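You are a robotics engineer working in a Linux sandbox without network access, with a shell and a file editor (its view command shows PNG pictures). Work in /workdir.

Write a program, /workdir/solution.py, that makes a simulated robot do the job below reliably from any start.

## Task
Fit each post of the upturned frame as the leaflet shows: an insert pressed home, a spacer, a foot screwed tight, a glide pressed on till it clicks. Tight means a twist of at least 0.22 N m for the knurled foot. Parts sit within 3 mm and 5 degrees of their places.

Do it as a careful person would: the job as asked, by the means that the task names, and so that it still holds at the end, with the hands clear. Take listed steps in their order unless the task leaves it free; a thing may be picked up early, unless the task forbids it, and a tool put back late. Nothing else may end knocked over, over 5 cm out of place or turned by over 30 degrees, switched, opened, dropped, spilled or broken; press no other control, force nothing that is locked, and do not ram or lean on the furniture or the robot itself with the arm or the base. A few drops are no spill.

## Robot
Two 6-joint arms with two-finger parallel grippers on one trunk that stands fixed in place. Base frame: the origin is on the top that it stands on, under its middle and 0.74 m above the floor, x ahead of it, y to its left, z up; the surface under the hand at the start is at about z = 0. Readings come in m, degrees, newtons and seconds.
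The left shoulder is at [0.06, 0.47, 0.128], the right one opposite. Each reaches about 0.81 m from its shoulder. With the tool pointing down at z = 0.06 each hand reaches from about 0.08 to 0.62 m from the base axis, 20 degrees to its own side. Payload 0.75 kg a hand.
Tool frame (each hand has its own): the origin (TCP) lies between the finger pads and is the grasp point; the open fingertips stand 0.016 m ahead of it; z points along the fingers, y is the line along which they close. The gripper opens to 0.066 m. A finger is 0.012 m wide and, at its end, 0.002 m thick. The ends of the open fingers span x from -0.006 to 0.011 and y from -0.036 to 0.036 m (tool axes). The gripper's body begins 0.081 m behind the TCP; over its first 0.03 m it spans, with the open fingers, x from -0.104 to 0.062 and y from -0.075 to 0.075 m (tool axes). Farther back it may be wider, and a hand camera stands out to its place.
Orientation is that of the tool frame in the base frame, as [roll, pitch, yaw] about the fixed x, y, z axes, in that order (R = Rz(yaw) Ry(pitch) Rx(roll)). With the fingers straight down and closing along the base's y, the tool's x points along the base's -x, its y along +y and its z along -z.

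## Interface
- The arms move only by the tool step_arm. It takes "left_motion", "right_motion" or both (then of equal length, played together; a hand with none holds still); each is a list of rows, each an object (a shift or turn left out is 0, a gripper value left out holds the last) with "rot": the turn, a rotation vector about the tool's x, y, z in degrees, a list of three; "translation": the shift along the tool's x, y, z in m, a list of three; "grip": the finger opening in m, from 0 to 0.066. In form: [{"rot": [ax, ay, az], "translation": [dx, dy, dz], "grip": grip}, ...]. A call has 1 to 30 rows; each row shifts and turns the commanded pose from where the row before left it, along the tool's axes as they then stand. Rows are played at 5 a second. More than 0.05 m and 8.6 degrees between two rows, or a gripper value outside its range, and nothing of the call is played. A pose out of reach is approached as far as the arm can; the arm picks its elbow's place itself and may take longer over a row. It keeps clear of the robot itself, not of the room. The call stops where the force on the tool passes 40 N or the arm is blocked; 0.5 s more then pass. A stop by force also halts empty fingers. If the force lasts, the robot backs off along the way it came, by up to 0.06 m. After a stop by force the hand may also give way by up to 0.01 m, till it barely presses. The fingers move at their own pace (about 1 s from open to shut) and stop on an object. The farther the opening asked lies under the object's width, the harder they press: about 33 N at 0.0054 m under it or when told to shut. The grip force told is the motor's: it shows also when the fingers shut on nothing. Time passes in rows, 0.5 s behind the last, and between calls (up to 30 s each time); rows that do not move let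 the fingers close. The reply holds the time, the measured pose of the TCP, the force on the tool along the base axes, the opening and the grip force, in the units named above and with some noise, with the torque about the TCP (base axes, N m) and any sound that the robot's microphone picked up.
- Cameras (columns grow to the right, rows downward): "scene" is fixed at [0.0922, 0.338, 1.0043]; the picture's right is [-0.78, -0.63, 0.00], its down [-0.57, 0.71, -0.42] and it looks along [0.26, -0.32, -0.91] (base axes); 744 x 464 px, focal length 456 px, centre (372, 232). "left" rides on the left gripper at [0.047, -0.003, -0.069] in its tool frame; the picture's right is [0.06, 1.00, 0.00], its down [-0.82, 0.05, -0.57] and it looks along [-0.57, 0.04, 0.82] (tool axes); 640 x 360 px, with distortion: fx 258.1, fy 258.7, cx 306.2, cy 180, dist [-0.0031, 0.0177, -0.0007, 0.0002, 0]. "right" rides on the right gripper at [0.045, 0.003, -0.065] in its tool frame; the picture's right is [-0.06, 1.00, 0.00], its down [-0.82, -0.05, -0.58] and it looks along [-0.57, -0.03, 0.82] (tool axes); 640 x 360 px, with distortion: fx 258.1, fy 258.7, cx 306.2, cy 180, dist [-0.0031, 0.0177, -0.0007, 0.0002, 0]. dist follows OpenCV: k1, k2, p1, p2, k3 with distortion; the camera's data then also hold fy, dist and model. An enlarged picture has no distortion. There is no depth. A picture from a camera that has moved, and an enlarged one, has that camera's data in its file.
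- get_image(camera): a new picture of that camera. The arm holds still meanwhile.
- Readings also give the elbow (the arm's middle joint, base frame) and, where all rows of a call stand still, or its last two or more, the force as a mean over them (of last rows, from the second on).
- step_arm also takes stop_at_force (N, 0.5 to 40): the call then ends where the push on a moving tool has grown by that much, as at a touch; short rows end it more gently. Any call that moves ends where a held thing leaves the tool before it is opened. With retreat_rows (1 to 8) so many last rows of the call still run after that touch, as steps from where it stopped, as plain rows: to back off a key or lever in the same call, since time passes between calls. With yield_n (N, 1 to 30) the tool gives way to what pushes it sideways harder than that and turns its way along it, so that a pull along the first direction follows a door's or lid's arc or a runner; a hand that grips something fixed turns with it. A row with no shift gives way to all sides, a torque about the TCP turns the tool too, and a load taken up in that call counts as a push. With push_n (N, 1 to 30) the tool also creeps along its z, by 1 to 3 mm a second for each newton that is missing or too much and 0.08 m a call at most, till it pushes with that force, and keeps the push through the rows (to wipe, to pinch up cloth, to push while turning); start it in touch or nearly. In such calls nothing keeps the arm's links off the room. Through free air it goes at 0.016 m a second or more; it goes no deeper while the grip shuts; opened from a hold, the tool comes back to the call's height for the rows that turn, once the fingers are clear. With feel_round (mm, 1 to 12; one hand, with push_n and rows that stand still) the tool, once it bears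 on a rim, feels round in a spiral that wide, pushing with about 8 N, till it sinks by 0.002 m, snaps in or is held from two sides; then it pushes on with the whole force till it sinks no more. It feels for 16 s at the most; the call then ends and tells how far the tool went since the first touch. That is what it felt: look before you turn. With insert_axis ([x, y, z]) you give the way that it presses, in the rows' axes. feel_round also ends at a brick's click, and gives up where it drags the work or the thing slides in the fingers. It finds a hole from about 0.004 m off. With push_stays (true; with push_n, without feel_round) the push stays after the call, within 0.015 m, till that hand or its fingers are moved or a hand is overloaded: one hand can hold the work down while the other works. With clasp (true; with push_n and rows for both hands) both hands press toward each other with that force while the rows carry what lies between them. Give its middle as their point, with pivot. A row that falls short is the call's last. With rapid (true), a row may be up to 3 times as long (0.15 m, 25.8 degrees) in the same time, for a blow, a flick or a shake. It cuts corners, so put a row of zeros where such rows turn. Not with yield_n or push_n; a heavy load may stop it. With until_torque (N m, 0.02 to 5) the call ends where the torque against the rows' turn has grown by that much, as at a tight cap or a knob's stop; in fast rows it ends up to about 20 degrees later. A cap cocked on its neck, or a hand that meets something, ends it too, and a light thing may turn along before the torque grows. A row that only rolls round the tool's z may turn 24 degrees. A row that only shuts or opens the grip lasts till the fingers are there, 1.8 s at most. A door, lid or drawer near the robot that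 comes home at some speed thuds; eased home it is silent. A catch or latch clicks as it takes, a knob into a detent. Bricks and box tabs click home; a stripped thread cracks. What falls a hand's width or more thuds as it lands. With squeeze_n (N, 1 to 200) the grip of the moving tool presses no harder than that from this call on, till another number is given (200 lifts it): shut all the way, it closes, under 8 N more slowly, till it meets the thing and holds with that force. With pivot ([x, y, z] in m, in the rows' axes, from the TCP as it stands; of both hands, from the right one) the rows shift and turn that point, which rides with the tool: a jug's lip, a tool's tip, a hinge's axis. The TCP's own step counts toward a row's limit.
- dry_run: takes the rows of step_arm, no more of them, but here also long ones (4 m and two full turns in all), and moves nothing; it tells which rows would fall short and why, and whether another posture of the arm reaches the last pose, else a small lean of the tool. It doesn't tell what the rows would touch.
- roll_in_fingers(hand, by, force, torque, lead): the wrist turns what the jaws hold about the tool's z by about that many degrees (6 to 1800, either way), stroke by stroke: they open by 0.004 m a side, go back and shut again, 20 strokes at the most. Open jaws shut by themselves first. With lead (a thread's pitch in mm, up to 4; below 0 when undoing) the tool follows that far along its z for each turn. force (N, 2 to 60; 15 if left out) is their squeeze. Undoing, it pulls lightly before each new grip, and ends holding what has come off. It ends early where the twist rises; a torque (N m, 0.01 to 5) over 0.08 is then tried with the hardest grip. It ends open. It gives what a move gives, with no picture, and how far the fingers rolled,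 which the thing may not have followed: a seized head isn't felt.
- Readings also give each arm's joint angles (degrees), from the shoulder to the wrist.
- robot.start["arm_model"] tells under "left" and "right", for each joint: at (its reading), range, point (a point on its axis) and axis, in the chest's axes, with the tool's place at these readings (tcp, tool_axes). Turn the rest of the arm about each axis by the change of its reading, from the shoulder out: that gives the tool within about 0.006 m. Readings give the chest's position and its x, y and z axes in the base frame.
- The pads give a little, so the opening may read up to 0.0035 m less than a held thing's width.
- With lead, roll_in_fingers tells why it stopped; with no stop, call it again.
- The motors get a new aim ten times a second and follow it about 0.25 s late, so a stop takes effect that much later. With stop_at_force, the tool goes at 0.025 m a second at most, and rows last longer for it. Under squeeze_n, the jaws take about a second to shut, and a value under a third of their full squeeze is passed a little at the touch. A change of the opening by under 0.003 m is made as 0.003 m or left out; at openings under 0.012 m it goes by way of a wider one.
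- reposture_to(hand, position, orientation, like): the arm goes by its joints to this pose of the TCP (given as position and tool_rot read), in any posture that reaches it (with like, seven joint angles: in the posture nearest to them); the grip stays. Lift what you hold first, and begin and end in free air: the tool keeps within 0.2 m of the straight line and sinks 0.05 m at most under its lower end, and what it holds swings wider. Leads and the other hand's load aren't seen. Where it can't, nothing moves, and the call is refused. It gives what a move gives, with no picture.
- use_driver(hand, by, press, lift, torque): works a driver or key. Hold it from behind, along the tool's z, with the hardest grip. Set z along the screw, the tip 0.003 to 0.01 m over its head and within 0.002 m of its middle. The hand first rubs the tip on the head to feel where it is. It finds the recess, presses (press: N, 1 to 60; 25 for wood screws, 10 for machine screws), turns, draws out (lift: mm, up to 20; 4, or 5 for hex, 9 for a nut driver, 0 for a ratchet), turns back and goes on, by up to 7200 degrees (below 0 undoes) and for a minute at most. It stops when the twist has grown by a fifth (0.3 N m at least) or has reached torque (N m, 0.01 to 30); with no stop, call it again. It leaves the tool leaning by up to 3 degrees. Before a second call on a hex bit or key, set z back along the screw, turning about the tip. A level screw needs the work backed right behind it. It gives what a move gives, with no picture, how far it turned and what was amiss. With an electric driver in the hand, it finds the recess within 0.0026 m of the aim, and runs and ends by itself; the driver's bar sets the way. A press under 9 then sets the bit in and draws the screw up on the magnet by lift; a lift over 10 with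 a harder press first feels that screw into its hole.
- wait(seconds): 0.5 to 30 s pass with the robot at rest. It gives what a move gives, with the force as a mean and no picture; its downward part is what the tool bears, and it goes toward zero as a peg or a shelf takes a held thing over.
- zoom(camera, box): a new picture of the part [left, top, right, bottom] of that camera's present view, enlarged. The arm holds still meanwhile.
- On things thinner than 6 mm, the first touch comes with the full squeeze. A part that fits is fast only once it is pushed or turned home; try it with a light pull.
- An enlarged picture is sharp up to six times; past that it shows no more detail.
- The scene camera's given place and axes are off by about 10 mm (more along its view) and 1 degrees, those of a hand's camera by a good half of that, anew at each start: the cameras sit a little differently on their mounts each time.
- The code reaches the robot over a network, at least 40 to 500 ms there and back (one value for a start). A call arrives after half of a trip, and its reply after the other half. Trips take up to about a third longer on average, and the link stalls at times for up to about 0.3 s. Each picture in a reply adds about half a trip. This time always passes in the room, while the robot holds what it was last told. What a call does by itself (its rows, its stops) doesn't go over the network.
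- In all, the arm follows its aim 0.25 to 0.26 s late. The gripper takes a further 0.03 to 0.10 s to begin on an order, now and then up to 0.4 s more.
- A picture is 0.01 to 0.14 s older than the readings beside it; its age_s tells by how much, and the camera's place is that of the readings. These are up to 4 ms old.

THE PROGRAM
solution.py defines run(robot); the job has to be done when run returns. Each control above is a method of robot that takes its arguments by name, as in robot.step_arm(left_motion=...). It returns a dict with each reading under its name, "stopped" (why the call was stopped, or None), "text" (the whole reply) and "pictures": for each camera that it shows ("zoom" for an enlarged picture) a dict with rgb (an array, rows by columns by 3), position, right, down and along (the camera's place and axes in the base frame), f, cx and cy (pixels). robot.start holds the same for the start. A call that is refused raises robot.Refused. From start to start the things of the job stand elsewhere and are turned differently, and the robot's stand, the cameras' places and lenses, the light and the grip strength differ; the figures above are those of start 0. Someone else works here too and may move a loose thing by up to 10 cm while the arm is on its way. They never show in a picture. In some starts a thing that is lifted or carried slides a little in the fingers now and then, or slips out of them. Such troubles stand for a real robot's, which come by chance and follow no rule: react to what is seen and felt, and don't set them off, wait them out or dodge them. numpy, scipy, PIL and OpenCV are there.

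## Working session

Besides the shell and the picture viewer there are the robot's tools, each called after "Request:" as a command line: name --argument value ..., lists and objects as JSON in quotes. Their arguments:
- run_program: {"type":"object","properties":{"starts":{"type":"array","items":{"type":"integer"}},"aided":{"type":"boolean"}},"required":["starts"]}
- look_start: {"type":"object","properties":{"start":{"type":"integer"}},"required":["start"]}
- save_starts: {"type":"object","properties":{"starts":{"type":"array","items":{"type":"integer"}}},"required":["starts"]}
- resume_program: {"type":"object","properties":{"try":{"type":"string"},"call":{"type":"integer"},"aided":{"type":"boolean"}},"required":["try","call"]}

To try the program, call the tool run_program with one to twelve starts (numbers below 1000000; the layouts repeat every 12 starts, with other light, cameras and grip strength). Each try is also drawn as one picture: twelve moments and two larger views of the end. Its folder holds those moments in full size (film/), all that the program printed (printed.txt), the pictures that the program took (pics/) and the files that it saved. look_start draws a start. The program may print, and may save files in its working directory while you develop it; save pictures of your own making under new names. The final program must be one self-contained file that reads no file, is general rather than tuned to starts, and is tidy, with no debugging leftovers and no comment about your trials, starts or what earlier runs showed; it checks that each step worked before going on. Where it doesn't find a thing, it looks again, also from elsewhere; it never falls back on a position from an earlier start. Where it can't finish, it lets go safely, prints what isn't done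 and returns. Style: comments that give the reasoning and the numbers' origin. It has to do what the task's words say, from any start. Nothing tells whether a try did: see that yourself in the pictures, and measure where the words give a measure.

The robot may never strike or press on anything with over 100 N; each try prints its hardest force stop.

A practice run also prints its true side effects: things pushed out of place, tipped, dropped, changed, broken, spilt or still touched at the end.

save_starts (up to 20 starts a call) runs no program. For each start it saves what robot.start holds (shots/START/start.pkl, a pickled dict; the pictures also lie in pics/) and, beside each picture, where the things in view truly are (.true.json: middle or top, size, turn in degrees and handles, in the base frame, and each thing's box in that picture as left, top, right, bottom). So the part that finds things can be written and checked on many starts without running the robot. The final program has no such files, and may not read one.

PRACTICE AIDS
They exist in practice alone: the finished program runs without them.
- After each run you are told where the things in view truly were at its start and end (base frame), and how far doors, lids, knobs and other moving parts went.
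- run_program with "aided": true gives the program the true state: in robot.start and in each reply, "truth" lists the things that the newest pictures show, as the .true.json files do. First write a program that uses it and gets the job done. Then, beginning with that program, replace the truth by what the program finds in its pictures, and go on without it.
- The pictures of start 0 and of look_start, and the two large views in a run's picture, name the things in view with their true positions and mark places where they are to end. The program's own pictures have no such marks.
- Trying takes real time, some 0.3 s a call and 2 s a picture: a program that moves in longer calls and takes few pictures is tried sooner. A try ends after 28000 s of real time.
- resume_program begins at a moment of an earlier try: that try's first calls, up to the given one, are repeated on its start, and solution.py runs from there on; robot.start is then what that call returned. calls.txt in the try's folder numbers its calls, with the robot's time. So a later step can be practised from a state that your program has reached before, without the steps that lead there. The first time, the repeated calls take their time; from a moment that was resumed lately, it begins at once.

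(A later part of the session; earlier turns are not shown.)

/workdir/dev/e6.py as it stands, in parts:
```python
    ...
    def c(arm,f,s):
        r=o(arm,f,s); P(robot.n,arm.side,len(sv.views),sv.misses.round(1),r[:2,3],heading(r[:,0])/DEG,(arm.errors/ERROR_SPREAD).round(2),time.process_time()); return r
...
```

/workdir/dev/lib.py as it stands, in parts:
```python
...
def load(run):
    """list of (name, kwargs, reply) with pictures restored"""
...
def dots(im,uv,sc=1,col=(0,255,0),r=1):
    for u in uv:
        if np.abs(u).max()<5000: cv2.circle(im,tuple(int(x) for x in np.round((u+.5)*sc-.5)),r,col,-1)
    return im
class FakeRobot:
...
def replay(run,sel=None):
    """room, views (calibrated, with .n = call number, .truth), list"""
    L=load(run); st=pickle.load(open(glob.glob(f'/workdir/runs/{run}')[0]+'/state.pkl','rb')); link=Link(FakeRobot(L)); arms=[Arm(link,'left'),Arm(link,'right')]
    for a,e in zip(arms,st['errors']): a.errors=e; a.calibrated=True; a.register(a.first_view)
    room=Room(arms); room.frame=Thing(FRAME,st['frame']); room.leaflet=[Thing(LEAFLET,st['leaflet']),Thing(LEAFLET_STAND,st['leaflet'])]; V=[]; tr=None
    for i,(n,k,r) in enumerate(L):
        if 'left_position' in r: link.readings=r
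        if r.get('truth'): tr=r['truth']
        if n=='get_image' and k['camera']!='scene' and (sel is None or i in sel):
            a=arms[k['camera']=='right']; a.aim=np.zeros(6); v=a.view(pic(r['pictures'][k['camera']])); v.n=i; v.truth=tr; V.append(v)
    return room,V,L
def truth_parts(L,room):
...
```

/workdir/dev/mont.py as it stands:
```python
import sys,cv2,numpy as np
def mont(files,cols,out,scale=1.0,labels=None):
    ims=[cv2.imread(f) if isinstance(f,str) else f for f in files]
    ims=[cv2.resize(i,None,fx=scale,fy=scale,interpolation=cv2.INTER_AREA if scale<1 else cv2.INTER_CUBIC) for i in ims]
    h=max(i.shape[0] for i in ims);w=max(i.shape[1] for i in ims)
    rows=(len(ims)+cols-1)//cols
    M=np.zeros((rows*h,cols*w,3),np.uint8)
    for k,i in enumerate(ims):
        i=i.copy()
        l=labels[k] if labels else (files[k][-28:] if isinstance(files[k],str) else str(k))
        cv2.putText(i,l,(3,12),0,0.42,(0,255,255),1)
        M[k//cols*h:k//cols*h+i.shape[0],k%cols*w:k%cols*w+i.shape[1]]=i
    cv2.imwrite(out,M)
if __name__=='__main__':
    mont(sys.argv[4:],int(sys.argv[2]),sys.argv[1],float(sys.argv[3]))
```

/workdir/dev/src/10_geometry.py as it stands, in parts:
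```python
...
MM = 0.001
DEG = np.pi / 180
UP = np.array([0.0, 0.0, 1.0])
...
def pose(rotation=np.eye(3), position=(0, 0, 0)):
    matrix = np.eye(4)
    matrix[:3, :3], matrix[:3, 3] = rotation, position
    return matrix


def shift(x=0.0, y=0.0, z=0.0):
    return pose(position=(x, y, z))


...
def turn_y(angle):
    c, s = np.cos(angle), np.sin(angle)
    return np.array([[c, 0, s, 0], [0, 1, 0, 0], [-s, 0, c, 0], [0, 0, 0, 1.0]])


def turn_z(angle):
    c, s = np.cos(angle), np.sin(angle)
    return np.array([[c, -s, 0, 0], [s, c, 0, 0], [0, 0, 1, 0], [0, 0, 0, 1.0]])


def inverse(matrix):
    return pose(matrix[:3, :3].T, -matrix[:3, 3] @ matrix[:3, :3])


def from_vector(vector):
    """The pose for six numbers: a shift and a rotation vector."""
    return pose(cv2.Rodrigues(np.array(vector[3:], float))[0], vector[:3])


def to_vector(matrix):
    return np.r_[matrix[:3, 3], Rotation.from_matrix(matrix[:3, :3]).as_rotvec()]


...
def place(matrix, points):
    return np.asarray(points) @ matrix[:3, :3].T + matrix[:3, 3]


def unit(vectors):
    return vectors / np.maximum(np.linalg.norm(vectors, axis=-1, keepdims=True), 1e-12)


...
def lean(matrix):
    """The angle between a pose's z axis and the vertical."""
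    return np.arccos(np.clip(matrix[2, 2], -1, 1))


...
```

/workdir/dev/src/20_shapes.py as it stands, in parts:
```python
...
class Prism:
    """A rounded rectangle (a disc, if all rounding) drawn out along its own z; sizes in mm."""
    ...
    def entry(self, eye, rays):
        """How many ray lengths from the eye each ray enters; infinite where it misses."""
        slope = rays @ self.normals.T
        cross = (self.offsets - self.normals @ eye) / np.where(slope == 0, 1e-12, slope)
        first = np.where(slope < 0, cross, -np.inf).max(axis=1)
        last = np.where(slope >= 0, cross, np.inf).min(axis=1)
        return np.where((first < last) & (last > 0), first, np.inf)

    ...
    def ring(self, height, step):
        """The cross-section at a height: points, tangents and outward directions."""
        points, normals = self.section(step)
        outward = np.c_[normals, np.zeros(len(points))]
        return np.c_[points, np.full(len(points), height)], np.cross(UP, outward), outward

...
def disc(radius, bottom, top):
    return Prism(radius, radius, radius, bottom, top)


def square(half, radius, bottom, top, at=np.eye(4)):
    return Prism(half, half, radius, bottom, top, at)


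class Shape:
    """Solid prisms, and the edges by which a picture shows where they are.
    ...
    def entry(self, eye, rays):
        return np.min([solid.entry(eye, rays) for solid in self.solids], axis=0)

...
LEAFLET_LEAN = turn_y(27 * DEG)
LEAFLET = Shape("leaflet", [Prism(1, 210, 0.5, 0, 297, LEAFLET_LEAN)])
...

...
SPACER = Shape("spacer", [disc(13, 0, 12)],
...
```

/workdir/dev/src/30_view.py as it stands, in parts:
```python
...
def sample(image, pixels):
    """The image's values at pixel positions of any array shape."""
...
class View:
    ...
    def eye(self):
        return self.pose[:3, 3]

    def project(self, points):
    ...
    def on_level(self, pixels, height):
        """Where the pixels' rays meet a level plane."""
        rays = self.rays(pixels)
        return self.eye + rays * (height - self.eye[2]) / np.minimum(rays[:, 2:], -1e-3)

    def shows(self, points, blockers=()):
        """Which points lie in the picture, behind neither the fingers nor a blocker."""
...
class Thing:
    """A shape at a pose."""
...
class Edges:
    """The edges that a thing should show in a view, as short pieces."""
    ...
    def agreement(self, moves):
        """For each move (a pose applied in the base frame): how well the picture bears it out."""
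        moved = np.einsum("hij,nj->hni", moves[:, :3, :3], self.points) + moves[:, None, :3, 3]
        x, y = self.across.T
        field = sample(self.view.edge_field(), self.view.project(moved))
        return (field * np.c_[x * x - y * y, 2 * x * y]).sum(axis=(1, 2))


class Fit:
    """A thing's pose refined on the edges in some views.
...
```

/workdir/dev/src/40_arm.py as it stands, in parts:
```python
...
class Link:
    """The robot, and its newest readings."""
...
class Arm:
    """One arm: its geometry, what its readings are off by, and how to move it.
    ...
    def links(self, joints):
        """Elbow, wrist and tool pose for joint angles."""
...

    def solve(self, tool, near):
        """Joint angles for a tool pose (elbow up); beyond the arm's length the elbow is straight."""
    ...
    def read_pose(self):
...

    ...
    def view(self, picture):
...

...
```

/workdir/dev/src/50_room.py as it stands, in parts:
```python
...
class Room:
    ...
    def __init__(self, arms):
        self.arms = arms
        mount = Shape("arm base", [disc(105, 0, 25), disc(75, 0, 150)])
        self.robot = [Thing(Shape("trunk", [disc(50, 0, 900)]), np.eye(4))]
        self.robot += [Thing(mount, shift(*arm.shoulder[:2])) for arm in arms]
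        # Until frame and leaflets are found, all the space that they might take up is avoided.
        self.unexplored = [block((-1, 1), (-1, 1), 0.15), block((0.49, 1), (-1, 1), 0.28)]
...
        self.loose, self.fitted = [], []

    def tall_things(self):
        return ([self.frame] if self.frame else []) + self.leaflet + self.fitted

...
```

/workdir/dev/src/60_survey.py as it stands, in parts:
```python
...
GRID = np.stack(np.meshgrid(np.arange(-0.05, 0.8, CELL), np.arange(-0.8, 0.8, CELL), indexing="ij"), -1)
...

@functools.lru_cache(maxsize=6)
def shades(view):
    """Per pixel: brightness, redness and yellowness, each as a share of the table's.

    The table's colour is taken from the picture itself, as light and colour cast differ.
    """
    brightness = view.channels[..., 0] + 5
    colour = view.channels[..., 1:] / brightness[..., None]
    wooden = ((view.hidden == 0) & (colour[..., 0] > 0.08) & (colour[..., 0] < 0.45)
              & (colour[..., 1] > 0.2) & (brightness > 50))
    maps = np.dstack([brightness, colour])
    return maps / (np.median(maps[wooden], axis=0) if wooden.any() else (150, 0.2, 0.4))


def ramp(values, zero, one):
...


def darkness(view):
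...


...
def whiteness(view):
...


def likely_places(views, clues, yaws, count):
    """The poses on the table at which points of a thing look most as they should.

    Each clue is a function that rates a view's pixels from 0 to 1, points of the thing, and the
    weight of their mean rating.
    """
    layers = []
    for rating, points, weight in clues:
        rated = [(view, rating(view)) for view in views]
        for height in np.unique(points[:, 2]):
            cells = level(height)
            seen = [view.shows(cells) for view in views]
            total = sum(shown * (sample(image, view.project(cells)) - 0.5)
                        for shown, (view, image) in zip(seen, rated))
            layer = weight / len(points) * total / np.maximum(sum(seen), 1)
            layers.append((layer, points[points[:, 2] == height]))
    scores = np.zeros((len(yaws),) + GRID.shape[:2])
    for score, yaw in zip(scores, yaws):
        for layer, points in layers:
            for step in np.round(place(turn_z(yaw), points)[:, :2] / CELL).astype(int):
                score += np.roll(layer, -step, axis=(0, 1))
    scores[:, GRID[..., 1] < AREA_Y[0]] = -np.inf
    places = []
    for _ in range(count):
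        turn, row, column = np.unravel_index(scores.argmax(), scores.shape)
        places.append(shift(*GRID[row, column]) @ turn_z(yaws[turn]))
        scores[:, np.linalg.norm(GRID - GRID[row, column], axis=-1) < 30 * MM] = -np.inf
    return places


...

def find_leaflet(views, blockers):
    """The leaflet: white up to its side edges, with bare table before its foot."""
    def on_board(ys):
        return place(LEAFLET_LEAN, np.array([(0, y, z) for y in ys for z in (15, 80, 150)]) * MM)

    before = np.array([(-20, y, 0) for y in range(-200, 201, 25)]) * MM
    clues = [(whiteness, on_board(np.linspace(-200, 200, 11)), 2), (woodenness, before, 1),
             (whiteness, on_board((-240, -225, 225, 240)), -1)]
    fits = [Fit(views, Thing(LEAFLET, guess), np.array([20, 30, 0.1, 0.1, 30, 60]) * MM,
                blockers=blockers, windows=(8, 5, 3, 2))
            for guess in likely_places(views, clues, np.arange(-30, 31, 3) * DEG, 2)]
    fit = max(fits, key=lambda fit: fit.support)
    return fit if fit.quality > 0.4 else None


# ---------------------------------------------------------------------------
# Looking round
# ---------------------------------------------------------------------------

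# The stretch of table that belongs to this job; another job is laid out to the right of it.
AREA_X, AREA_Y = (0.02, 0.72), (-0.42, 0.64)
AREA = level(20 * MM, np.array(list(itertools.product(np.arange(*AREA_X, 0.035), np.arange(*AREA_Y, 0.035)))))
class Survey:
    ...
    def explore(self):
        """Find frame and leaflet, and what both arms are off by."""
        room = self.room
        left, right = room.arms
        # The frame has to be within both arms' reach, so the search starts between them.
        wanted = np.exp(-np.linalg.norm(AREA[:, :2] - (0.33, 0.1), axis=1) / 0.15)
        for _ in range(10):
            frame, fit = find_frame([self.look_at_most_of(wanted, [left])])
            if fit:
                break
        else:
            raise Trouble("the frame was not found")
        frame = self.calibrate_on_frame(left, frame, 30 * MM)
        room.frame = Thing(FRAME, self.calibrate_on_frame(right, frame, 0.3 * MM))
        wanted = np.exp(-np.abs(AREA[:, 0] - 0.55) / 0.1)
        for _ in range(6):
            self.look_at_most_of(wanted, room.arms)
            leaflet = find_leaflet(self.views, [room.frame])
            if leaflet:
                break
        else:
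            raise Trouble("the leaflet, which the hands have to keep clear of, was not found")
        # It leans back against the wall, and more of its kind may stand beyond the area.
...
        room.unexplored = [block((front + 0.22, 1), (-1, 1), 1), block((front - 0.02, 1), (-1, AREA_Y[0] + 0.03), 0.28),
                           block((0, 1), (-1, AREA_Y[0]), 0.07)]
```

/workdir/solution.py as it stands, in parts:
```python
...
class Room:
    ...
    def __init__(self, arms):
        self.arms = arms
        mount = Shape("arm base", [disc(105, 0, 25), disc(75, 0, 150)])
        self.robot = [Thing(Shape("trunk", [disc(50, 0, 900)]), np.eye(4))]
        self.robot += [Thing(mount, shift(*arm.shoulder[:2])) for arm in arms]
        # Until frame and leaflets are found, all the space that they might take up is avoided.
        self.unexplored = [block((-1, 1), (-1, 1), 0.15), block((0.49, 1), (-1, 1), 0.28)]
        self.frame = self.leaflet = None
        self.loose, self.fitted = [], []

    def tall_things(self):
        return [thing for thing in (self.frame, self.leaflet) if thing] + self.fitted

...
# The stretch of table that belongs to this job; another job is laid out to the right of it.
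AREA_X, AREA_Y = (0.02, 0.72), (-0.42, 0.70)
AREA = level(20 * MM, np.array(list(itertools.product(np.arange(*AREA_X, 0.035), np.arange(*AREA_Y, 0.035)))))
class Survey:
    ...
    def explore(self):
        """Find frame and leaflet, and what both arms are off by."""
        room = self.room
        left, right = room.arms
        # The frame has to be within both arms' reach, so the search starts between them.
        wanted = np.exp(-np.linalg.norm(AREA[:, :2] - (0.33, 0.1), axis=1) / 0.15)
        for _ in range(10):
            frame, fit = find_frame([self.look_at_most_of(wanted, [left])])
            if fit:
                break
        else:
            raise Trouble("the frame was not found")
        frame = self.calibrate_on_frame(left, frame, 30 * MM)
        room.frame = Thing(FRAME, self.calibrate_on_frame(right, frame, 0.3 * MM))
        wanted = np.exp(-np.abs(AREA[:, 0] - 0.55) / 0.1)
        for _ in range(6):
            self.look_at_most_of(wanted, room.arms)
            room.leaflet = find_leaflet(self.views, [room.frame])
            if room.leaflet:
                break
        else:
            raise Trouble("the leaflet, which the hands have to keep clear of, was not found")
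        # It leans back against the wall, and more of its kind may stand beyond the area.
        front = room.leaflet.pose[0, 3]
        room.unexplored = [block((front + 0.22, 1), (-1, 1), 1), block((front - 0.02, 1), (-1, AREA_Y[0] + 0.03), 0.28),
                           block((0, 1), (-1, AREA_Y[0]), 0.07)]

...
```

View /workdir/dev/a.png

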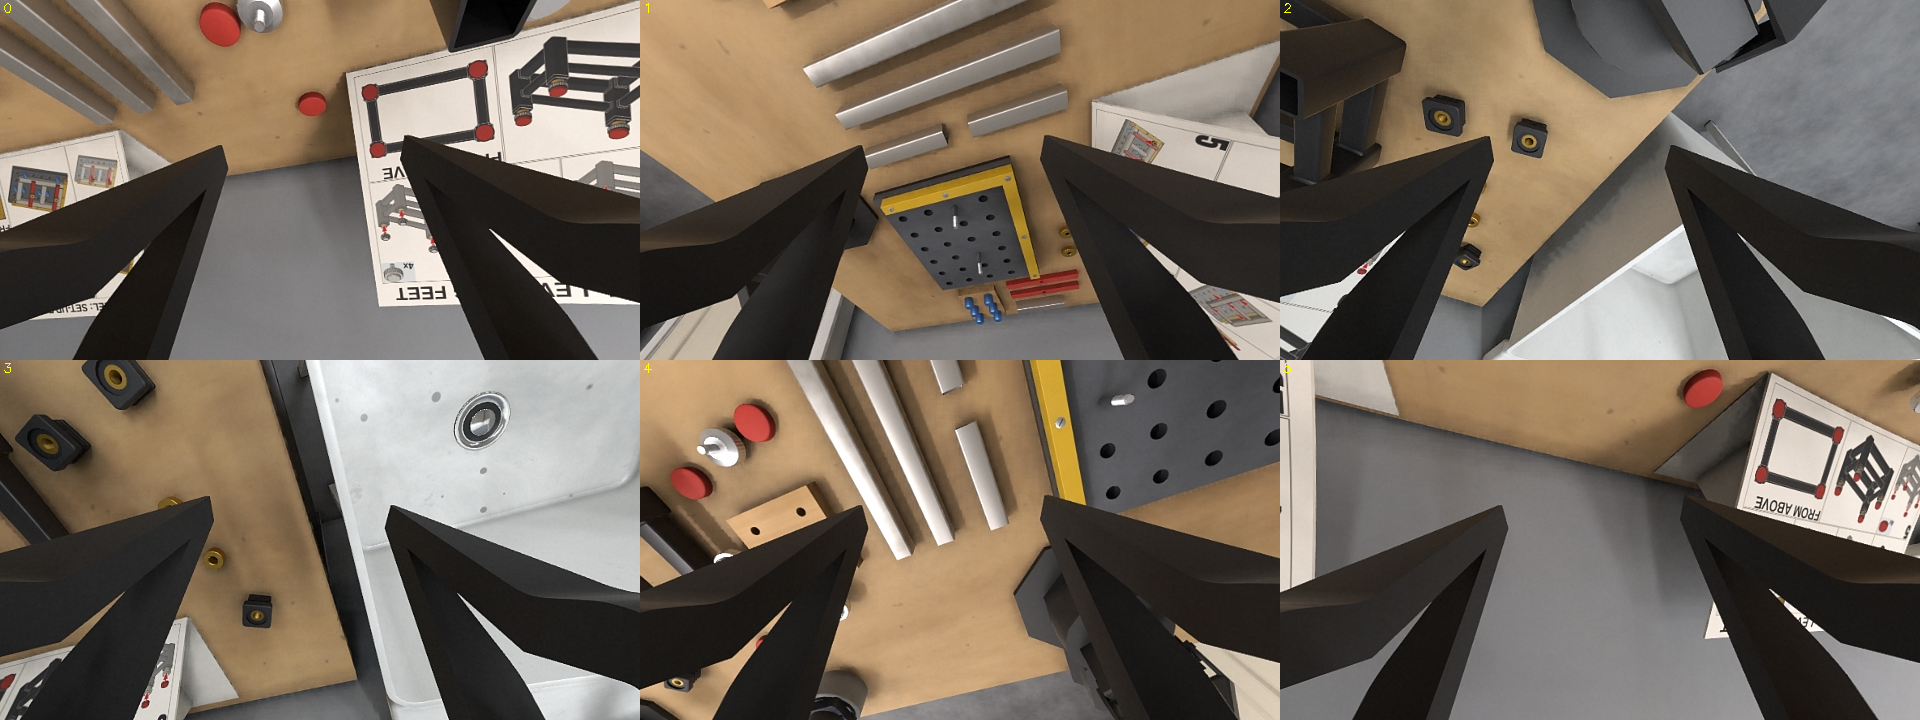

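```bash
cd /workdir/dev
python - <<'E'
p='src/20_shapes.py'; s=open(p).read()
a=s.index('INSERT = Shape')
s=s[:a]+'''# The parts as they stand when fitted, each with its origin at its lower end; measured in close-ups.
INSERT = Shape("insert", [square(19, 4, 20, 28.6), square(15.5, 2, 0, 20)],
               marks=[(disc(9, 0, 0), 26, 1, 3)], dark=True)
SPACER = Shape("spacer", [disc(13, 0, 12)],
               marks=[(disc(6.3, 0, 0), 12, 1, 0), (disc(6.3, 0, 0), 0, -1, 0)])
FOOT = Shape("foot", [disc(5, 0, 22), disc(21, 22, 34), disc(14.5, 34, 40)],
             marks=[(disc(14.2, 0, 0), 40, 1, 0), (disc(20.7, 0, 0), 34, 1, 0), (disc(20.7, 0, 0), 22, -1, 0)])
GLIDE = Shape("glide", [disc(19.4, 0, 11.5)])
'''
s=s.replace('''LEAFLET = Shape("leaflet", [Prism(1, 210, 0.5, 0, 297, LEAFLET_LEAN)])
''','''LEAFLET = Shape("leaflet", [Prism(1, 210, 0.5, 0, 297, LEAFLET_LEAN)])
LEAFLET_STAND = Shape("leaflet's stand", [Prism(45, 205, 1, -60, 200, LEAFLET_LEAN @ shift(46 * MM)),
                                          Prism(50, 205, 1, 0, 90, shift(140 * MM))])
''')
open(p,'w').write(s)
p='src/50_room.py'; s=open(p).read()
s=s.replace("        self.frame = self.leaflet = None\n","        self.frame, self.leaflet = None, []\n")
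s=s.replace("[thing for thing in (self.frame, self.leaflet) if thing] + self.fitted","([self.frame] if self.frame else []) + self.leaflet + self.fitted")
open(p,'w').write(s)
p='src/60_survey.py'; s=open(p).read()
s=s.replace('''            room.leaflet = find_leaflet(self.views, [room.frame])
            if room.leaflet:
                break''','''            leaflet = find_leaflet(self.views, [room.frame])
            if leaflet:
                break''')
s=s.replace('''        front = room.leaflet.pose[0, 3]
''','''        room.leaflet, front = [leaflet, Thing(LEAFLET_STAND, leaflet.pose)], leaflet.pose[0, 3]
''')
s=s.replace("(0.02, 0.72), (-0.42, 0.70)","(0.02, 0.72), (-0.42, 0.64)")
s=s.replace("def shades(view):","@functools.lru_cache(maxsize=6)\ndef shades(view):")
open(p,'w').write(s)
p='lib.py'; s=open(p).read()
s=s.replace("room.leaflet=Thing(LEAFLET,st['leaflet'])","room.leaflet=[Thing(LEAFLET,st['leaflet']),Thing(LEAFLET_STAND,st['leaflet'])]")
open(p,'w').write(s)
E
cat > src/65_parts.py <<'E'


# ---------------------------------------------------------------------------
# Finding parts
# ---------------------------------------------------------------------------

def greyness(view):
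    _, red, yellow = np.moveaxis(shades(view), 2, 0)
    return ramp(np.maximum(red, yellow), 0.7, 0.45)


def looks_plastic(view):
    return greyness(view) * ramp(shades(view)[..., 0], 0.85, 0.7)


def looks_steel(view):
    return greyness(view) * ramp(shades(view)[..., 0], 0.55, 0.7)


def looks_brass(view):
    brightness, red, yellow = np.moveaxis(shades(view), 2, 0)
    # Where it mirrors the lamp it is overexposed, and loses its redness first.
    return np.maximum(ramp(yellow, 1.25, 1.5) * ramp(red / np.maximum(yellow, 0.1), 1.2, 0.95),
                      ramp(brightness, 1.2, 1.4) * ramp(yellow - red, 0.2, 0.5))


def looks_red(view):
    return ramp(shades(view)[..., 1], 2.0, 2.8) * ramp(shades(view)[..., 0], 0.2, 0.35)


class Kind:
    """A sort of part: its shape, its colour, the band that it is held by, and how it may lie.

    The band is given by its width and the heights of its two edges (mm); `leans` are the angles
    (degrees) by which its axis can rest off the vertical, the usual one first.
    """

    def __init__(self, shape, colour, width, band, leans, round_band=True):
        self.shape, self.name, self.colour, self.round = shape, shape.name, colour, round_band
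        self.width, self.band = width * MM, np.array(band) * MM
        self.middle = np.array([0, 0, self.band.mean()])
        self.skin = np.vstack([place(solid.at, solid.ring(end, 2 * MM)[0])
                               for solid in shape.solids for end in solid.ends])
        self.leans = np.array(leans) * DEG

    def resting(self, spot, angle, azimuth):
        """Its pose on the table with the middle of its band over a spot."""
        attitude = turn_z(azimuth) @ turn_y(angle) @ shift(*-self.middle)
        return shift(*spot[:2], -place(attitude, self.skin)[:, 2].min()) @ attitude

    def azimuths(self, angle):
        if abs(np.sin(angle)) > 0.1:
            return np.arange(0, 360, 15) * DEG
        return [0] if self.round else np.arange(0, 90, 10) * DEG


INSERTS = Kind(INSERT, looks_plastic, 38, (20, 28.6), (0, 180, 82), round_band=False)
SPACERS = Kind(SPACER, looks_brass, 26, (0, 12), (0, 90))
FEET = Kind(FOOT, looks_steel, 42, (22, 34), (0, 180, 54, 90))
GLIDES = Kind(GLIDE, looks_red, 39, (0, 11.5), (0, 90))
KINDS = [INSERTS, SPACERS, FEET, GLIDES]


class Part(Thing):
    """A part of some kind at a pose."""

    def __init__(self, kind, at):
        super().__init__(kind.shape, at)
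        self.kind = kind

    @property
    def middle(self):
        return place(self.pose, self.kind.middle)


def colour_match(view, kind, at, blockers=()):
    """How much more of the kind's colour lies within a part's outline than just round it."""
    corners = view.project(place(at, kind.skin))
    low, high = np.maximum(corners.min(axis=0) - 6, 0), np.minimum(corners.max(axis=0) + 6, view.size - 1)
    if np.any(high <= low):
        return 0.0
    pixels = np.stack(np.meshgrid(*np.linspace(low, high, 30).T), -1).reshape(-1, 2)
    rays, back = view.rays(pixels), inverse(at)
    inside = np.isfinite(kind.shape.entry(place(back, view.eye), rays @ back[:3, :3].T))
    depth = place(inverse(view.pose), place(at, kind.middle))[2]
    seen = view.shows(view.eye + rays * depth, blockers)
    rating = sample(kind.colour(view), pixels)
    inner, outer = rating[inside & seen], rating[~inside & seen]
    return inner.sum() / max(len(inner), 20) - outer.sum() / max(len(outer), 20)


def blobs(view, kind, blockers):
    """Spots of the area over which the view shows a patch of the kind's colour and about its size."""
    mask = ((kind.colour(view) > 0.5) & (view.hidden == 0)).astype(np.uint8)
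    mask = cv2.morphologyEx(mask, cv2.MORPH_CLOSE, np.ones((3, 3)))
    _, _, stats, centres = cv2.connectedComponentsWithStats(mask)
    if len(centres) < 2:
        return []
    spots = view.on_level(centres[1:], kind.middle[2])
    ranges = np.linalg.norm(spots - view.eye, axis=1)
    sizes = np.sqrt(stats[1:, cv2.CC_STAT_AREA]) * ranges / view.focal[0] / kind.width
    keep = (ranges < 0.6) & (sizes > 0.4) & (sizes < 2.2) & view.shows(spots, blockers)
    for axis, (low, high) in enumerate((AREA_X, AREA_Y)):
        keep &= (spots[:, axis] > low) & (spots[:, axis] < high)
    return list(spots[keep])


def find_part(views, kind, spot, blockers, radius=14 * MM):
    """The part of a kind that lies on the table near a spot, however it lies; None if there is none."""
    probe = Part(kind, kind.resting(spot, 0, 0))
    views = [view for view in views if view.shows(place(probe.pose, kind.skin[::8]), blockers).mean() > 0.7]
    views = sorted(views, key=lambda view: np.linalg.norm(view.eye - spot))[:3]
    if not views or np.linalg.norm(views[0].eye - spot) > 0.6:
        return None
    step = 1.5 * np.linalg.norm(views[0].eye - spot) / views[0].focal[0]
    steps = np.arange(-radius, radius + step / 2, step)
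    moves = np.array([shift(x, y) for x in steps for y in steps])
    best, best_score = None, 0
    for angle in kind.leans:
        guesses = []
        for azimuth in kind.azimuths(angle):
            guess = Part(kind, kind.resting(spot, angle, azimuth))
            edges = [Edges(view, guess, blockers) for view in views]
            scores = sum(each.agreement(moves) for each in edges) / (sum(len(each.points) for each in edges) + 10)
            guesses.append((scores.max(), moves[scores.argmax()] @ guess.pose))
        for _, at in sorted(guesses, key=lambda guess: -guess[0])[:3]:
            # A foot in the block stands 4 mm higher and may lean by 5 degrees.
            slack = 3 if kind is FEET else 1
            spread = np.r_[5 * MM, 5 * MM, slack * MM, slack * DEG, slack * DEG, 10 * DEG]
            fit = Fit(views, Part(kind, at), spread, shift(*place(at, kind.middle)), blockers)
            colour = np.mean([colour_match(view, kind, fit.pose, blockers) for view in views])
            if fit.quality + colour > best_score and fit.quality > 0.3 and colour > 0.15:
                best, best_score = Part(kind, fit.pose), fit.quality + colour
                best.score = (fit.quality, colour, len(views))
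        if best_score > 1.5:
            break
    return best if best_score > 0.0 else None
E
cat > t11.py <<'E'
from lib import *
import time,sys
for run in sys.argv[1:]:
    room,V,L=replay(run); TP=truth_parts(L,room); B=room.tall_things(); t=time.time()
    if room.leaflet[0].pose[1,3]<-.4: room.leaflet[0].pose[:]=find_leaflet(V,[room.frame]).pose
    for kind in KINDS:
        tried=[]; found=[]
        spots=[(np.linalg.norm(s-v.eye),s) for v in V for s in blobs(v,kind,B)]
        for r,s in sorted(spots,key=lambda x:x[0]):
            if any(np.linalg.norm((s-q)[:2])<.012 for q in tried) or any(np.linalg.norm((s-p.middle)[:2])<.028 for p in found): continue
            tried.append(s); p=find_part(V,kind,s,B)
            if p:
                found.append(p); c=place(p.pose,[0,0,kind.skin[:,2].max()/2]); k,tc,tt=min(TP,key=lambda x:np.linalg.norm(x[1]-c))
                d=(c-tc)*1000
                print(' ',kind.name,np.round(p.score,2),round(lean(p.pose)/DEG),(k,d.round(1),tt.get('tilt')) if np.abs(d).max()<30 else ('NONE',c.round(3)))
        print(run,kind.name,len(spots),len(tried),len(found),round(time.time()-t,1))
E
python t11.py 008_start2 008_start10
```

```text
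Traceback (most recent call last):
  File "/workdir/dev/t11.py", line 5, in <module>
    if room.leaflet[0].pose[1,3]<-.4: room.leaflet[0].pose[:]=find_leaflet(V,[room.frame]).pose
                                                              ^^^^^^^^^^^^^^^^^^^^^^^^^^^^^^^^^
AttributeError: 'NoneType' object has no attribute 'pose'
```

```bash
cd /workdir/dev && cat > t12.py <<'E'
from lib import *
room,V,L=replay('008_start2')
def on_board(ys): return place(LEAFLET_LEAN, np.array([(0, y, z) for y in ys for z in (15, 80, 150)]) * MM)
before = np.array([(-20, y, 0) for y in range(-200, 201, 25)]) * MM
clues = [(whiteness, on_board(np.linspace(-200, 200, 11)), 2), (woodenness, before, 1),(whiteness, on_board((-240, -225, 225, 240)), -1)]
G=likely_places(V, clues, np.arange(-30, 31, 3) * DEG, 4)
for g in G:
    f=Fit(V, Thing(LEAFLET, g), np.array([20, 30, 0.1, 0.1, 30, 60]) * MM,blockers=[room.frame], windows=(8, 5, 3, 2)); print(to_vector(g),to_vector(f.pose),f.quality,f.count)
ims=[]
for v in sorted(V,key=lambda v:-whiteness(v)[v.hidden==0].sum())[:6]:
    im=v.rgb[:,:,::-1].copy(); im[...,0]=255*whiteness(v); ims.append(dots(im,Edges(v,Thing(LEAFLET,G[0])).pixels))
mont(ims,3,'a.png',.8)
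E
python t12.py
```

```text
[ 0.565  -0.42    0.      0.      0.     -0.2094] [ 0.5511 -0.4311 -0.     -0.0032 -0.03   -0.1073] 0.1619047619047619 1155
[ 0.6    -0.42    0.      0.      0.     -0.4712] [ 0.5998 -0.4062 -0.     -0.0056 -0.0226 -0.4451] 0.12869565217391304 1150
[ 0.575  -0.385   0.      0.      0.     -0.2094] [ 0.5794 -0.383   0.     -0.0026 -0.0248 -0.2192] 0.13526570048309178 1449
[0.54   0.11   0.     0.     0.     0.0524] [ 0.5359  0.1148  0.0003  0.0002 -0.0114  0.0032] 0.7466714645555955 2779
```

View /workdir/dev/a.png

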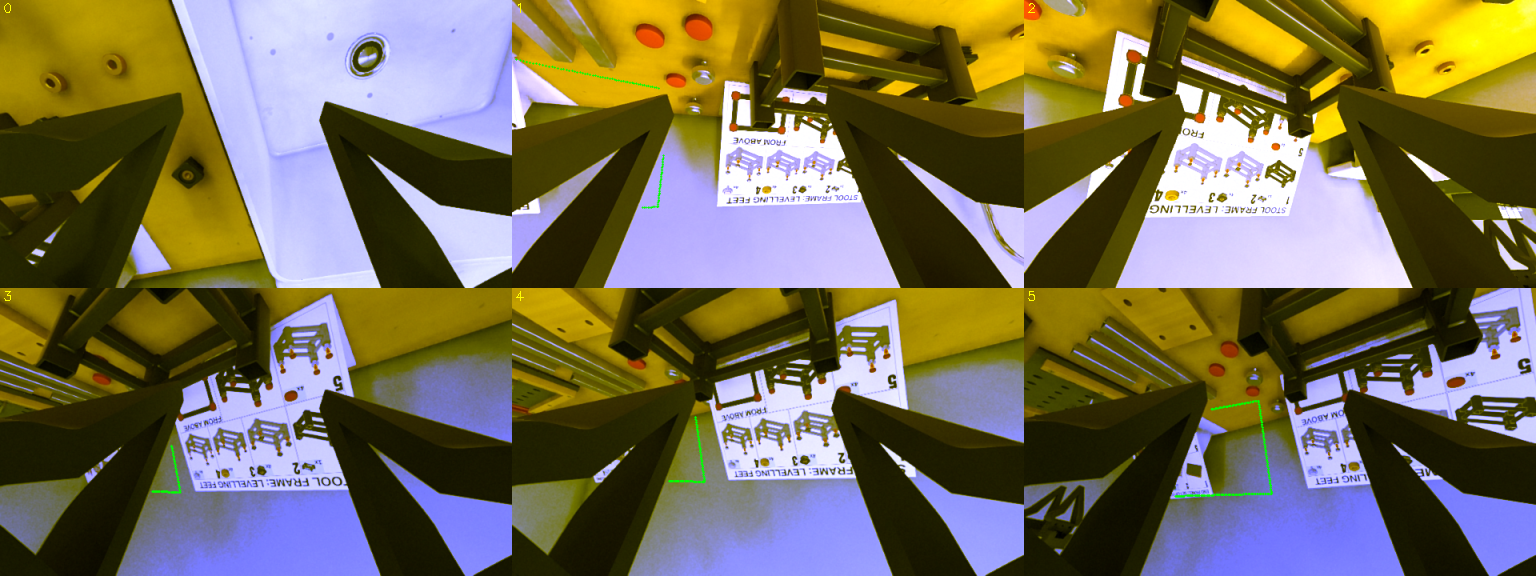

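```bash
cd /workdir/dev && python - <<'E'
p='src/60_survey.py'; s=open(p).read()
a=s.index('def find_leaflet'); b=s.index('# ---------------------------------------------------------------------------\n# Looking round')
s=s[:a]+'''def find_leaflet(views, blockers):
    """The leaflet: a white board with bare table before and beside its foot."""
    def unless_dark(rating):
        # What is dark is the frame in front of it, and tells nothing either way.
        return lambda view: rating(view) + darkness(view) / 2

    along = range(-200, 201, 25)
    board = place(LEAFLET_LEAN, np.array([(0, y, z) for y in along for z in (15, 80)]) * MM)
    before = np.array([(-20, y, 0) for y in along]) * MM
    beside = np.array([(x, y, 0) for x in (10, 30, 50) for y in (-230, 230)]) * MM
    clues = [(unless_dark(whiteness), board, 3), (unless_dark(woodenness), before, 1),
             (unless_dark(woodenness), beside, 1)]
    for guess in likely_places(views, clues, np.arange(-30, 31, 3) * DEG, 6):
        fit = Fit(views, Thing(LEAFLET, guess), np.array([20, 30, 0.1, 0.1, 30, 60]) * MM,
                  blockers=blockers, windows=(12, 8, 5, 3, 2))
        if fit.quality > 0.5:
            return fit
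    return None


'''+s[b:]
s=s.replace("    scores[:, GRID[..., 1] < AREA_Y[0]] = -np.inf\n","    scores[:, GRID[..., 1] < AREA_Y[0] + 0.15] = -np.inf\n")
open(p,'w').write(s)
E
cat > t12.py <<'E'
from lib import *
import time
for r in (2,5,10):
    room,V,L=replay(f'008_start{r}'); t=time.time(); f=find_leaflet(V[:20],[room.frame]); print(to_vector(f.pose),f.quality,time.time()-t)
E
python t12.py;python t11.py 008_start2 008_start10
```

```text
[ 0.536   0.1148  0.0003  0.     -0.0113  0.0025] 0.7455290611028316 1.4316012859344482
[ 0.5412  0.1248  0.0005  0.     -0.0165  0.0077] 0.7329105003523608 1.4169697761535645
[ 0.5345  0.1738  0.0004 -0.0007  0.0301  0.0095] 0.695364238410596 1.3945481777191162
  insert [0.98 0.64 3.  ] 1 ('insert', array([-0.2,  1.5, -0.6]), 0)
  insert [0.84 0.57 3.  ] 0 ('insert', array([ 0.9,  1.8, -0.3]), 0)
  insert [0.36 0.31 2.  ] 82 ('NONE', array([ 0.094, -0.386,  0.018]))
  insert [0.93 0.65 3.  ] 0 ('insert', array([ 0.8,  0.1, -0.1]), 0)
  insert [0.9  0.61 3.  ] 0 ('insert', array([ 2.9, -0.7, -1.2]), 0)
008_start2 insert 51 25 5 24.2
  spacer [0.38 0.34 3.  ] 90 ('insert', array([ 2.1,  3.8, -1.9]), 0)
  spacer [0.44 0.2  3.  ] 0 ('insert', array([ 6.5, 11.9, -8.4]), 0)
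  spacer [0.86 0.82 3.  ] 0 ('spacer', array([ 2. , -0.1,  0. ]), 0)
  spacer [0.88 0.81 3.  ] 0 ('spacer', array([ 1.9,  1.8, -0.3]), 0)
  spacer [0.88 0.84 3.  ] 0 ('spacer', array([ 1.7,  0.7, -0.3]), 0)
  spacer [0.47 0.3  3.  ] 90 ('insert', array([ 2.7,  6.7, -1.3]), 0)
  spacer [0.83 0.78 3.  ] 0 ('spacer', array([ 1.2, -0.2,  0. ]), 0)
  spacer [0.51 0.18 3.  ] 90 ('insert', array([ 16.6, -10.5,  -2.1]), 0)
008_start2 spacer 53 14 8 29.4
  foot [0.73 0.76 3.  ] 178 ('foot', array([-2.9,  2.6, -0.3]), 180)
  foot [0.31 0.6  3.  ] 92 ('NONE', array([ 0.481, -0.311,  0.02 ]))
  foot [0.71 0.83 3.  ] 2 ('foot', array([-2.1,  2.4,  0.1]), 0)
  foot [0.72 0.78 3.  ] 2 ('foot', array([-2.9, -0.9,  0.6]), 0)
  foot [0.38 0.19 3.  ] 91 ('NONE', array([0.023, 0.015, 0.019]))
  foot [0.84 0.52 3.  ] 1 ('foot', array([-2. , -2.1,  1.4]), 0)
  foot [0.64 0.25 3.  ] 179 ('NONE', array([0.496, 0.141, 0.018]))
  foot [0.3  0.45 3.  ] 52 ('NONE', array([ 0.308, -0.292,  0.018]))
  foot [0.43 0.47 3.  ] 177 ('NONE', array([ 0.546, -0.071,  0.019]))
  foot [0.43 0.2  1.  ] 180 ('NONE', array([0.553, 0.14 , 0.019]))
  foot [0.41 0.44 2.  ] 90 ('NONE', array([0.529, 0.082, 0.022]))
  foot [0.41 0.34 3.  ] 54 ('NONE', array([0.529, 0.087, 0.015]))
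  foot [0.41 0.56 3.  ] 54 ('NONE', array([ 0.523, -0.047,  0.016]))
  foot [0.33 0.22 2.  ] 56 ('NONE', array([0.037, 0.041, 0.018]))
  foot [0.47 0.38 1.  ] 90 ('NONE', array([0.517, 0.114, 0.02 ]))
008_start2 foot 78 35 15 68.3
  glide [0.9  0.94 3.  ] 0 ('glide', array([-2.6, -0.2, -0.2]), 0)
  glide [0.94 0.95 3.  ] 0 ('glide', array([-2.4, -0.8, -0.6]), 0)
  glide [0.86 0.95 3.  ] 0 ('glide', array([-1.7,  0.8, -0.1]), 0)
  glide [0.96 0.95 3.  ] 1 ('NONE', array([ 0.552, -0.195,  0.005]))
008_start2 glide 40 6 4 69.7
  insert [0.93 0.56 3.  ] 0 ('insert', array([-0.5, -0.9, -0.7]), 0)
  insert [0.9  0.67 3.  ] 0 ('insert', array([ 0.1,  0. , -0.4]), 0)
  insert [0.84 0.6  3.  ] 0 ('insert', array([-0.3, -0.6, -0.7]), 0)
  insert [0.95 0.52 3.  ] 1 ('insert', array([-0.1, -0.1,  0.1]), 0)
008_start10 insert 46 18 4 14.5
  spacer [0.77 0.88 3.  ] 0 ('spacer', array([ 0.3, -0.8, -0.6]), 0)
  spacer [0.5  0.33 3.  ] 90 ('insert', array([-0.3, -1.5, -1.6]), 0)
  spacer [0.78 0.85 3.  ] 0 ('spacer', array([ 0.2,  0.2, -0.8]), 0)
  spacer [0.9  0.87 3.  ] 0 ('spacer', array([-0.7,  0.3, -0.1]), 0)
  spacer [0.47 0.2  3.  ] 90 ('insert', array([16.9, -5.1, -2.9]), 0)
  spacer [0.73 0.83 3.  ] 0 ('spacer', array([ 0.5, -0.3, -1.2]), 0)
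008_start10 spacer 49 16 6 19.7
  foot [0.69 0.85 3.  ] 177 ('foot', array([ 0.1,  0.1, -0.2]), 180)
  foot [0.78 0.83 3.  ] 1 ('foot', array([-0.4, -0.1, -0.3]), 0)
  foot [0.45 0.43 2.  ] 54 ('NONE', array([ 0.406, -0.368,  0.013]))
  foot [0.32 0.35 3.  ] 56 ('NONE', array([ 0.34 , -0.295,  0.013]))
  foot [0.32 0.42 3.  ] 53 ('tube', array([13.9,  8.2,  3.8]), 0)
  foot [0.31 0.35 3.  ] 93 ('tube', array([-13. ,   9.1,   4.4]), 0)
  foot [0.37 0.58 3.  ] 52 ('NONE', array([ 0.247, -0.366,  0.017]))
  foot [0.34 0.2  3.  ] 55 ('NONE', array([ 0.444, -0.36 ,  0.013]))
  foot [0.84 0.73 3.  ] 2 ('foot', array([-0.5, -0.2, -0.1]), 0)
  foot [0.33 0.18 3.  ] 94 ('NONE', array([0.048, 0.006, 0.02 ]))
  foot [0.3  0.24 3.  ] 55 ('NONE', array([ 0.678, -0.036,  0.016]))
  foot [0.31 0.35 3.  ] 91 ('NONE', array([0.044, 0.028, 0.022]))
  foot [0.31 0.23 3.  ] 88 ('NONE', array([0.533, 0.013, 0.02 ]))
  foot [0.83 0.64 3.  ] 1 ('foot', array([ 0.7, -3. , -0.1]), 0)
  foot [0.33 0.47 3.  ] 52 ('NONE', array([ 0.443, -0.237,  0.014]))
  foot [0.45 0.39 3.  ] 52 ('NONE', array([ 0.487, -0.296,  0.011]))
  foot [0.33 0.42 3.  ] 88 ('NONE', array([ 0.249, -0.256,  0.019]))
  foot [0.35 0.5  3.  ] 52 ('NONE', array([0.53 , 0.359, 0.016]))
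  foot [0.37 0.56 3.  ] 53 ('NONE', array([0.523, 0.077, 0.016]))
008_start10 foot 65 33 19 57.3
  glide [0.9  0.94 3.  ] 0 ('glide', array([-0.5, -0.7, -1.1]), 0)
  glide [0.99 0.86 3.  ] 1 ('glide', array([-0.6, -0. , -0.7]), 0)
  glide [0.96 0.92 3.  ] 1 ('glide', array([ 1.4,  0.1, -0.9]), 0)
  glide [0.91 0.92 3.  ] 1 ('glide', array([ 0.6,  0.3, -0.8]), 0)
008_start10 glide 42 7 4 58.9
```

```bash
cd /workdir/dev && cat > t13.py <<'E'
from lib import *
def moments(a,q):
    e,w,T=a.links(q); sh=a.shoulder; d=np.array([np.cos(q[0]),np.sin(q[0]),0]); hand=T[:3,2]
    A4=unit(w-e); A5=unit(np.cross(A4,hand)); A2=np.cross(UP,d)
    t=lambda ax,v: np.cross(v,-UP)@ax
    hx=T[:3,0]
    return [np.zeros(0),np.array([t(A2,e-sh),t(A2,w-e),t(A2,hand*.1)]),np.array([t(A2,w-e),t(A2,hand*.1)]),np.array([t(A4,hand*.1)]),np.array([t(A5,hand*.1)]),np.array([t(hand,hx*.1)])]
for run in ('008_start2','008_start5','008_start10'):
    L=load(run); link=Link(FakeRobot(L)); arms=dict(left=Arm(link,'left'),right=Arm(link,'right'))
    for side,a in arms.items():
        link.readings=L[0][2]; T=a.read_pose(); q=a.aim.copy(); D=[]; sg=np.zeros(6)
        for n,k,r in L:
            if n=='step_arm' and side+'_motion' in k:
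                for row in k[side+'_motion']:
                    T=T@from_vector(np.r_[row['translation'],np.array(row['rot'])*DEG]); q1=a.solve(T,q); dq=q1-q; sg=np.where(np.abs(dq)>.1*DEG,np.sign(dq),sg); q=q1
                link.readings=r; a.aim=q; D.append((q.copy(),a.joints,sg.copy(),T.copy()))
        out=[]
        for j in range(6):
            y=np.array([(d[0]-d[1])[j] for d in D])/DEG; X=np.array([np.r_[1,d[2][j],moments(a,d[0])[j]] for d in D]); c=np.linalg.lstsq(X,y,rcond=None)[0]
            out.append(f'{np.round(c,2)} {np.std(y-X@c):.2f}')
        print(run,side,len(D),' | '.join(out))
print(L[5][2]['text'][:1500] if L[5][0]=='step_arm' else L[4][2]['text'][:1500])
E
python t13.py
```

```text
008_start2 left 20 [-0.5   0.09] 0.78 | [ 1.46  0.44 -3.62 -4.56 -4.56] 0.25 | [  7.76   0.32 -27.31  -3.59] 0.46 | [ 0.72  0.2  18.96] 0.71 | [ 0.06  0.07 -4.39] 0.32 | [ -0.35   0.4  106.79] 0.66
008_start2 right 20 [ 0.45 -0.11] 0.54 | [-3.01  0.48 -2.52 10.98 -9.76] 0.23 | [  7.84   0.36 -27.31  -7.42] 0.37 | [-0.72  0.14 17.8 ] 0.64 | [0.   0.09 1.85] 0.34 | [ 0.27  0.37 68.7 ] 0.49
008_start5 left 20 [-0.51 -0.26] 0.95 | [ 1.04  0.5  -2.32 -3.63  3.08] 0.27 | [  4.59   0.41 -17.38  -1.32] 0.22 | [ 0.74  0.23 31.3 ] 0.61 | [ 0.18  0.14 -7.99] 0.40 | [  -0.29    0.1  -225.75] 0.78
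008_start5 right 19 [ 0.26 -0.13] 0.65 | [-6.28  0.31 -1.65 23.09 -2.32] 0.25 | [ 13.52   0.12 -47.82  -2.82] 0.62 | [  0.02  -0.69 -26.67] 0.73 | [ 0.15 -0.19 -5.38] 0.36 | [ 0.02 -0.13 52.44] 0.59
008_start10 left 19 [-0.21  0.01] 0.86 | [ 2.3   0.31 -1.85 -7.63 -3.82] 0.28 | [  7.8    0.43 -28.     0.36] 0.31 | [ 0.21  0.06 15.21] 0.71 | [ 0.19  0.16 -1.05] 0.34 | [ -0.27   0.14 -78.63] 0.80
008_start10 right 20 [ 0.48 -0.13] 0.74 | [ 0.91  0.33 -0.33 -2.11 -3.73] 0.24 | [-20.04   0.31  66.31  -8.12] 0.38 | [-0.41  0.19  5.08] 0.83 | [ 0.32 -0.04 -8.34] 0.33 | [ 0.23  0.34 44.61] 0.69
time: 13.4
left_position: [0.3765, 0.2937, 0.2623]
left_tool_rot: [-179.7, 5.0, 39.6]
left_ft_force: [2.0, -0.8, 1.2]
left_torque: [0.03, -0.05, 0.04]
left_grip_width: 0.0659
left_finger_force: 0.1
left_joint angles: [26.6, 2.4, 0.0, 80.7, 4.5, 99.1, -113.2]
left_elbow: [0.1241, 0.438, 0.4251]
right_position: [0.3331, -0.5316, 0.2973]
right_tool_rot: [178.6, 14.6, 167.5]
right_ft_force: [1.2, 0.0, 0.5]
right_torque: [0.05, 0.04, -0.05]
right_grip_width: 0.0659
right_finger_force: 0.1
right_joint angles: [-14.0, -23.2, 0.0, 101.0, 1.7, 87.7, -1.6]
right_elbow: [-0.002, -0.4551, 0.4272]
left joints allow a turn about the tool's z of: [60.0, -280.0]
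chest position: [0.0, -0.0, 0.1282]
chest axes: [[1.0, 0.0, 0.0], [0.0, 1.0, 0.0], [0.0, 0.0, 1.0]]
```

```bash
cd /workdir/dev && cat > t14.py <<'E'
exec(open('t13.py').read().split('for run in')[0])
for run in ('008_start2','008_start5','008_start10'):
    L=load(run); link=Link(FakeRobot(L)); arms=dict(left=Arm(link,'left'),right=Arm(link,'right'))
    for side,a in arms.items():
        link.readings=L[0][2]; T0=a.read_pose(); T=np.eye(4); q=a.aim.copy(); D=[]; sg=np.zeros(6)
        for n,k,r in L:
            if n=='step_arm' and side+'_motion' in k:
                for row in k[side+'_motion']:
                    T=T@from_vector(np.r_[row['translation'],np.array(row['rot'])*DEG]); q1=a.solve(T0@T,q); dq=q1-q; sg=np.where(np.abs(dq)>.2*DEG,np.sign(dq),sg); q=q1
                link.readings=r; a.aim=q; D.append((q.copy(),a.joints,sg.copy(),T.copy(),moments(a,q)))
        def res(x,show=False):
            Q=np.array([a.solve(T0@from_vector(x)@d[3],d[0])-d[1] for d in D])/DEG; R=[]; out=[]
            for j in range(6):
                X=np.array([np.r_[d[2][j],d[4][j][:]] for d in D]); c=np.linalg.lstsq(X,Q[:,j],rcond=None)[0]; R.append(Q[:,j]-X@c); out.append(f'{np.round(c,2)} {np.std(R[-1]):.2f}')
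            if show: print(side,(x*[1e3,1e3,1e3,57,57,57]).round(1),'|'.join(out))
            return np.concatenate(R)
        res(least_squares(res,np.zeros(6),x_scale=.01).x,True)
E
python t14.py
```

```text
left [ 0.3  0.2 -8.9  1.  -0.9 -0.1] [0.23] 0.13|[ 0.45 -3.22 -1.78 -4.12] 0.18|[ 0.47 -1.87  0.77] 0.14|[ 0.08 -7.2 ] 0.11|[ 0.06 -7.52] 0.14|[ 0.35 -8.88] 0.17
right [ 1.4 -0.7 -8.  -1.  -0.6  0. ] [0.29] 0.14|[ 0.45 -2.52 -1.89 -1.85] 0.23|[ 0.35 -1.67 -5.39] 0.34|[ 0.13 -3.99] 0.13|[0.13 0.76] 0.20|[ 0.31 22.53] 0.15
left [ 0.2  0.4 -6.   0.9 -0.6  0.1] [0.19] 0.28|[ 0.45 -2.28 -1.66  2.81] 0.21|[ 0.5  -1.61  1.02] 0.26|[ 0.09 -3.54] 0.18|[ 0.08 -7.88] 0.23|[ 0.31 10.24] 0.27
right [ -0.4   0.4 -12.   -1.2  -1.    0.1] [0.27] 0.26|[ 0.34 -1.39 -0.65 -0.34] 0.22|[ 0.42 -3.85  0.13] 0.31|[ 0.07 -6.92] 0.17|[ 0.06 -2.74] 0.23|[ 0.14 34.4 ] 0.28
left [-0.3 -0.1 -5.9  0.8 -1.   0. ] [0.24] 0.26|[ 0.2  -1.55 -1.48 -7.38] 0.30|[ 0.54 -1.93  2.61] 0.26|[ 0.06 -9.19] 0.20|[ 0.06 -7.08] 0.24|[  0.43 -35.27] 0.32
right [ 1.8 -2.2 -8.5 -1.  -0.7  0.1] [0.28] 0.20|[ 0.3  -2.91 -2.33 -1.38] 0.31|[ 0.39  0.44 -9.22] 0.42|[ 0.19 -2.45] 0.19|[ -0.06 -10.6 ] 0.30|[  0.52 -29.68] 0.27
```

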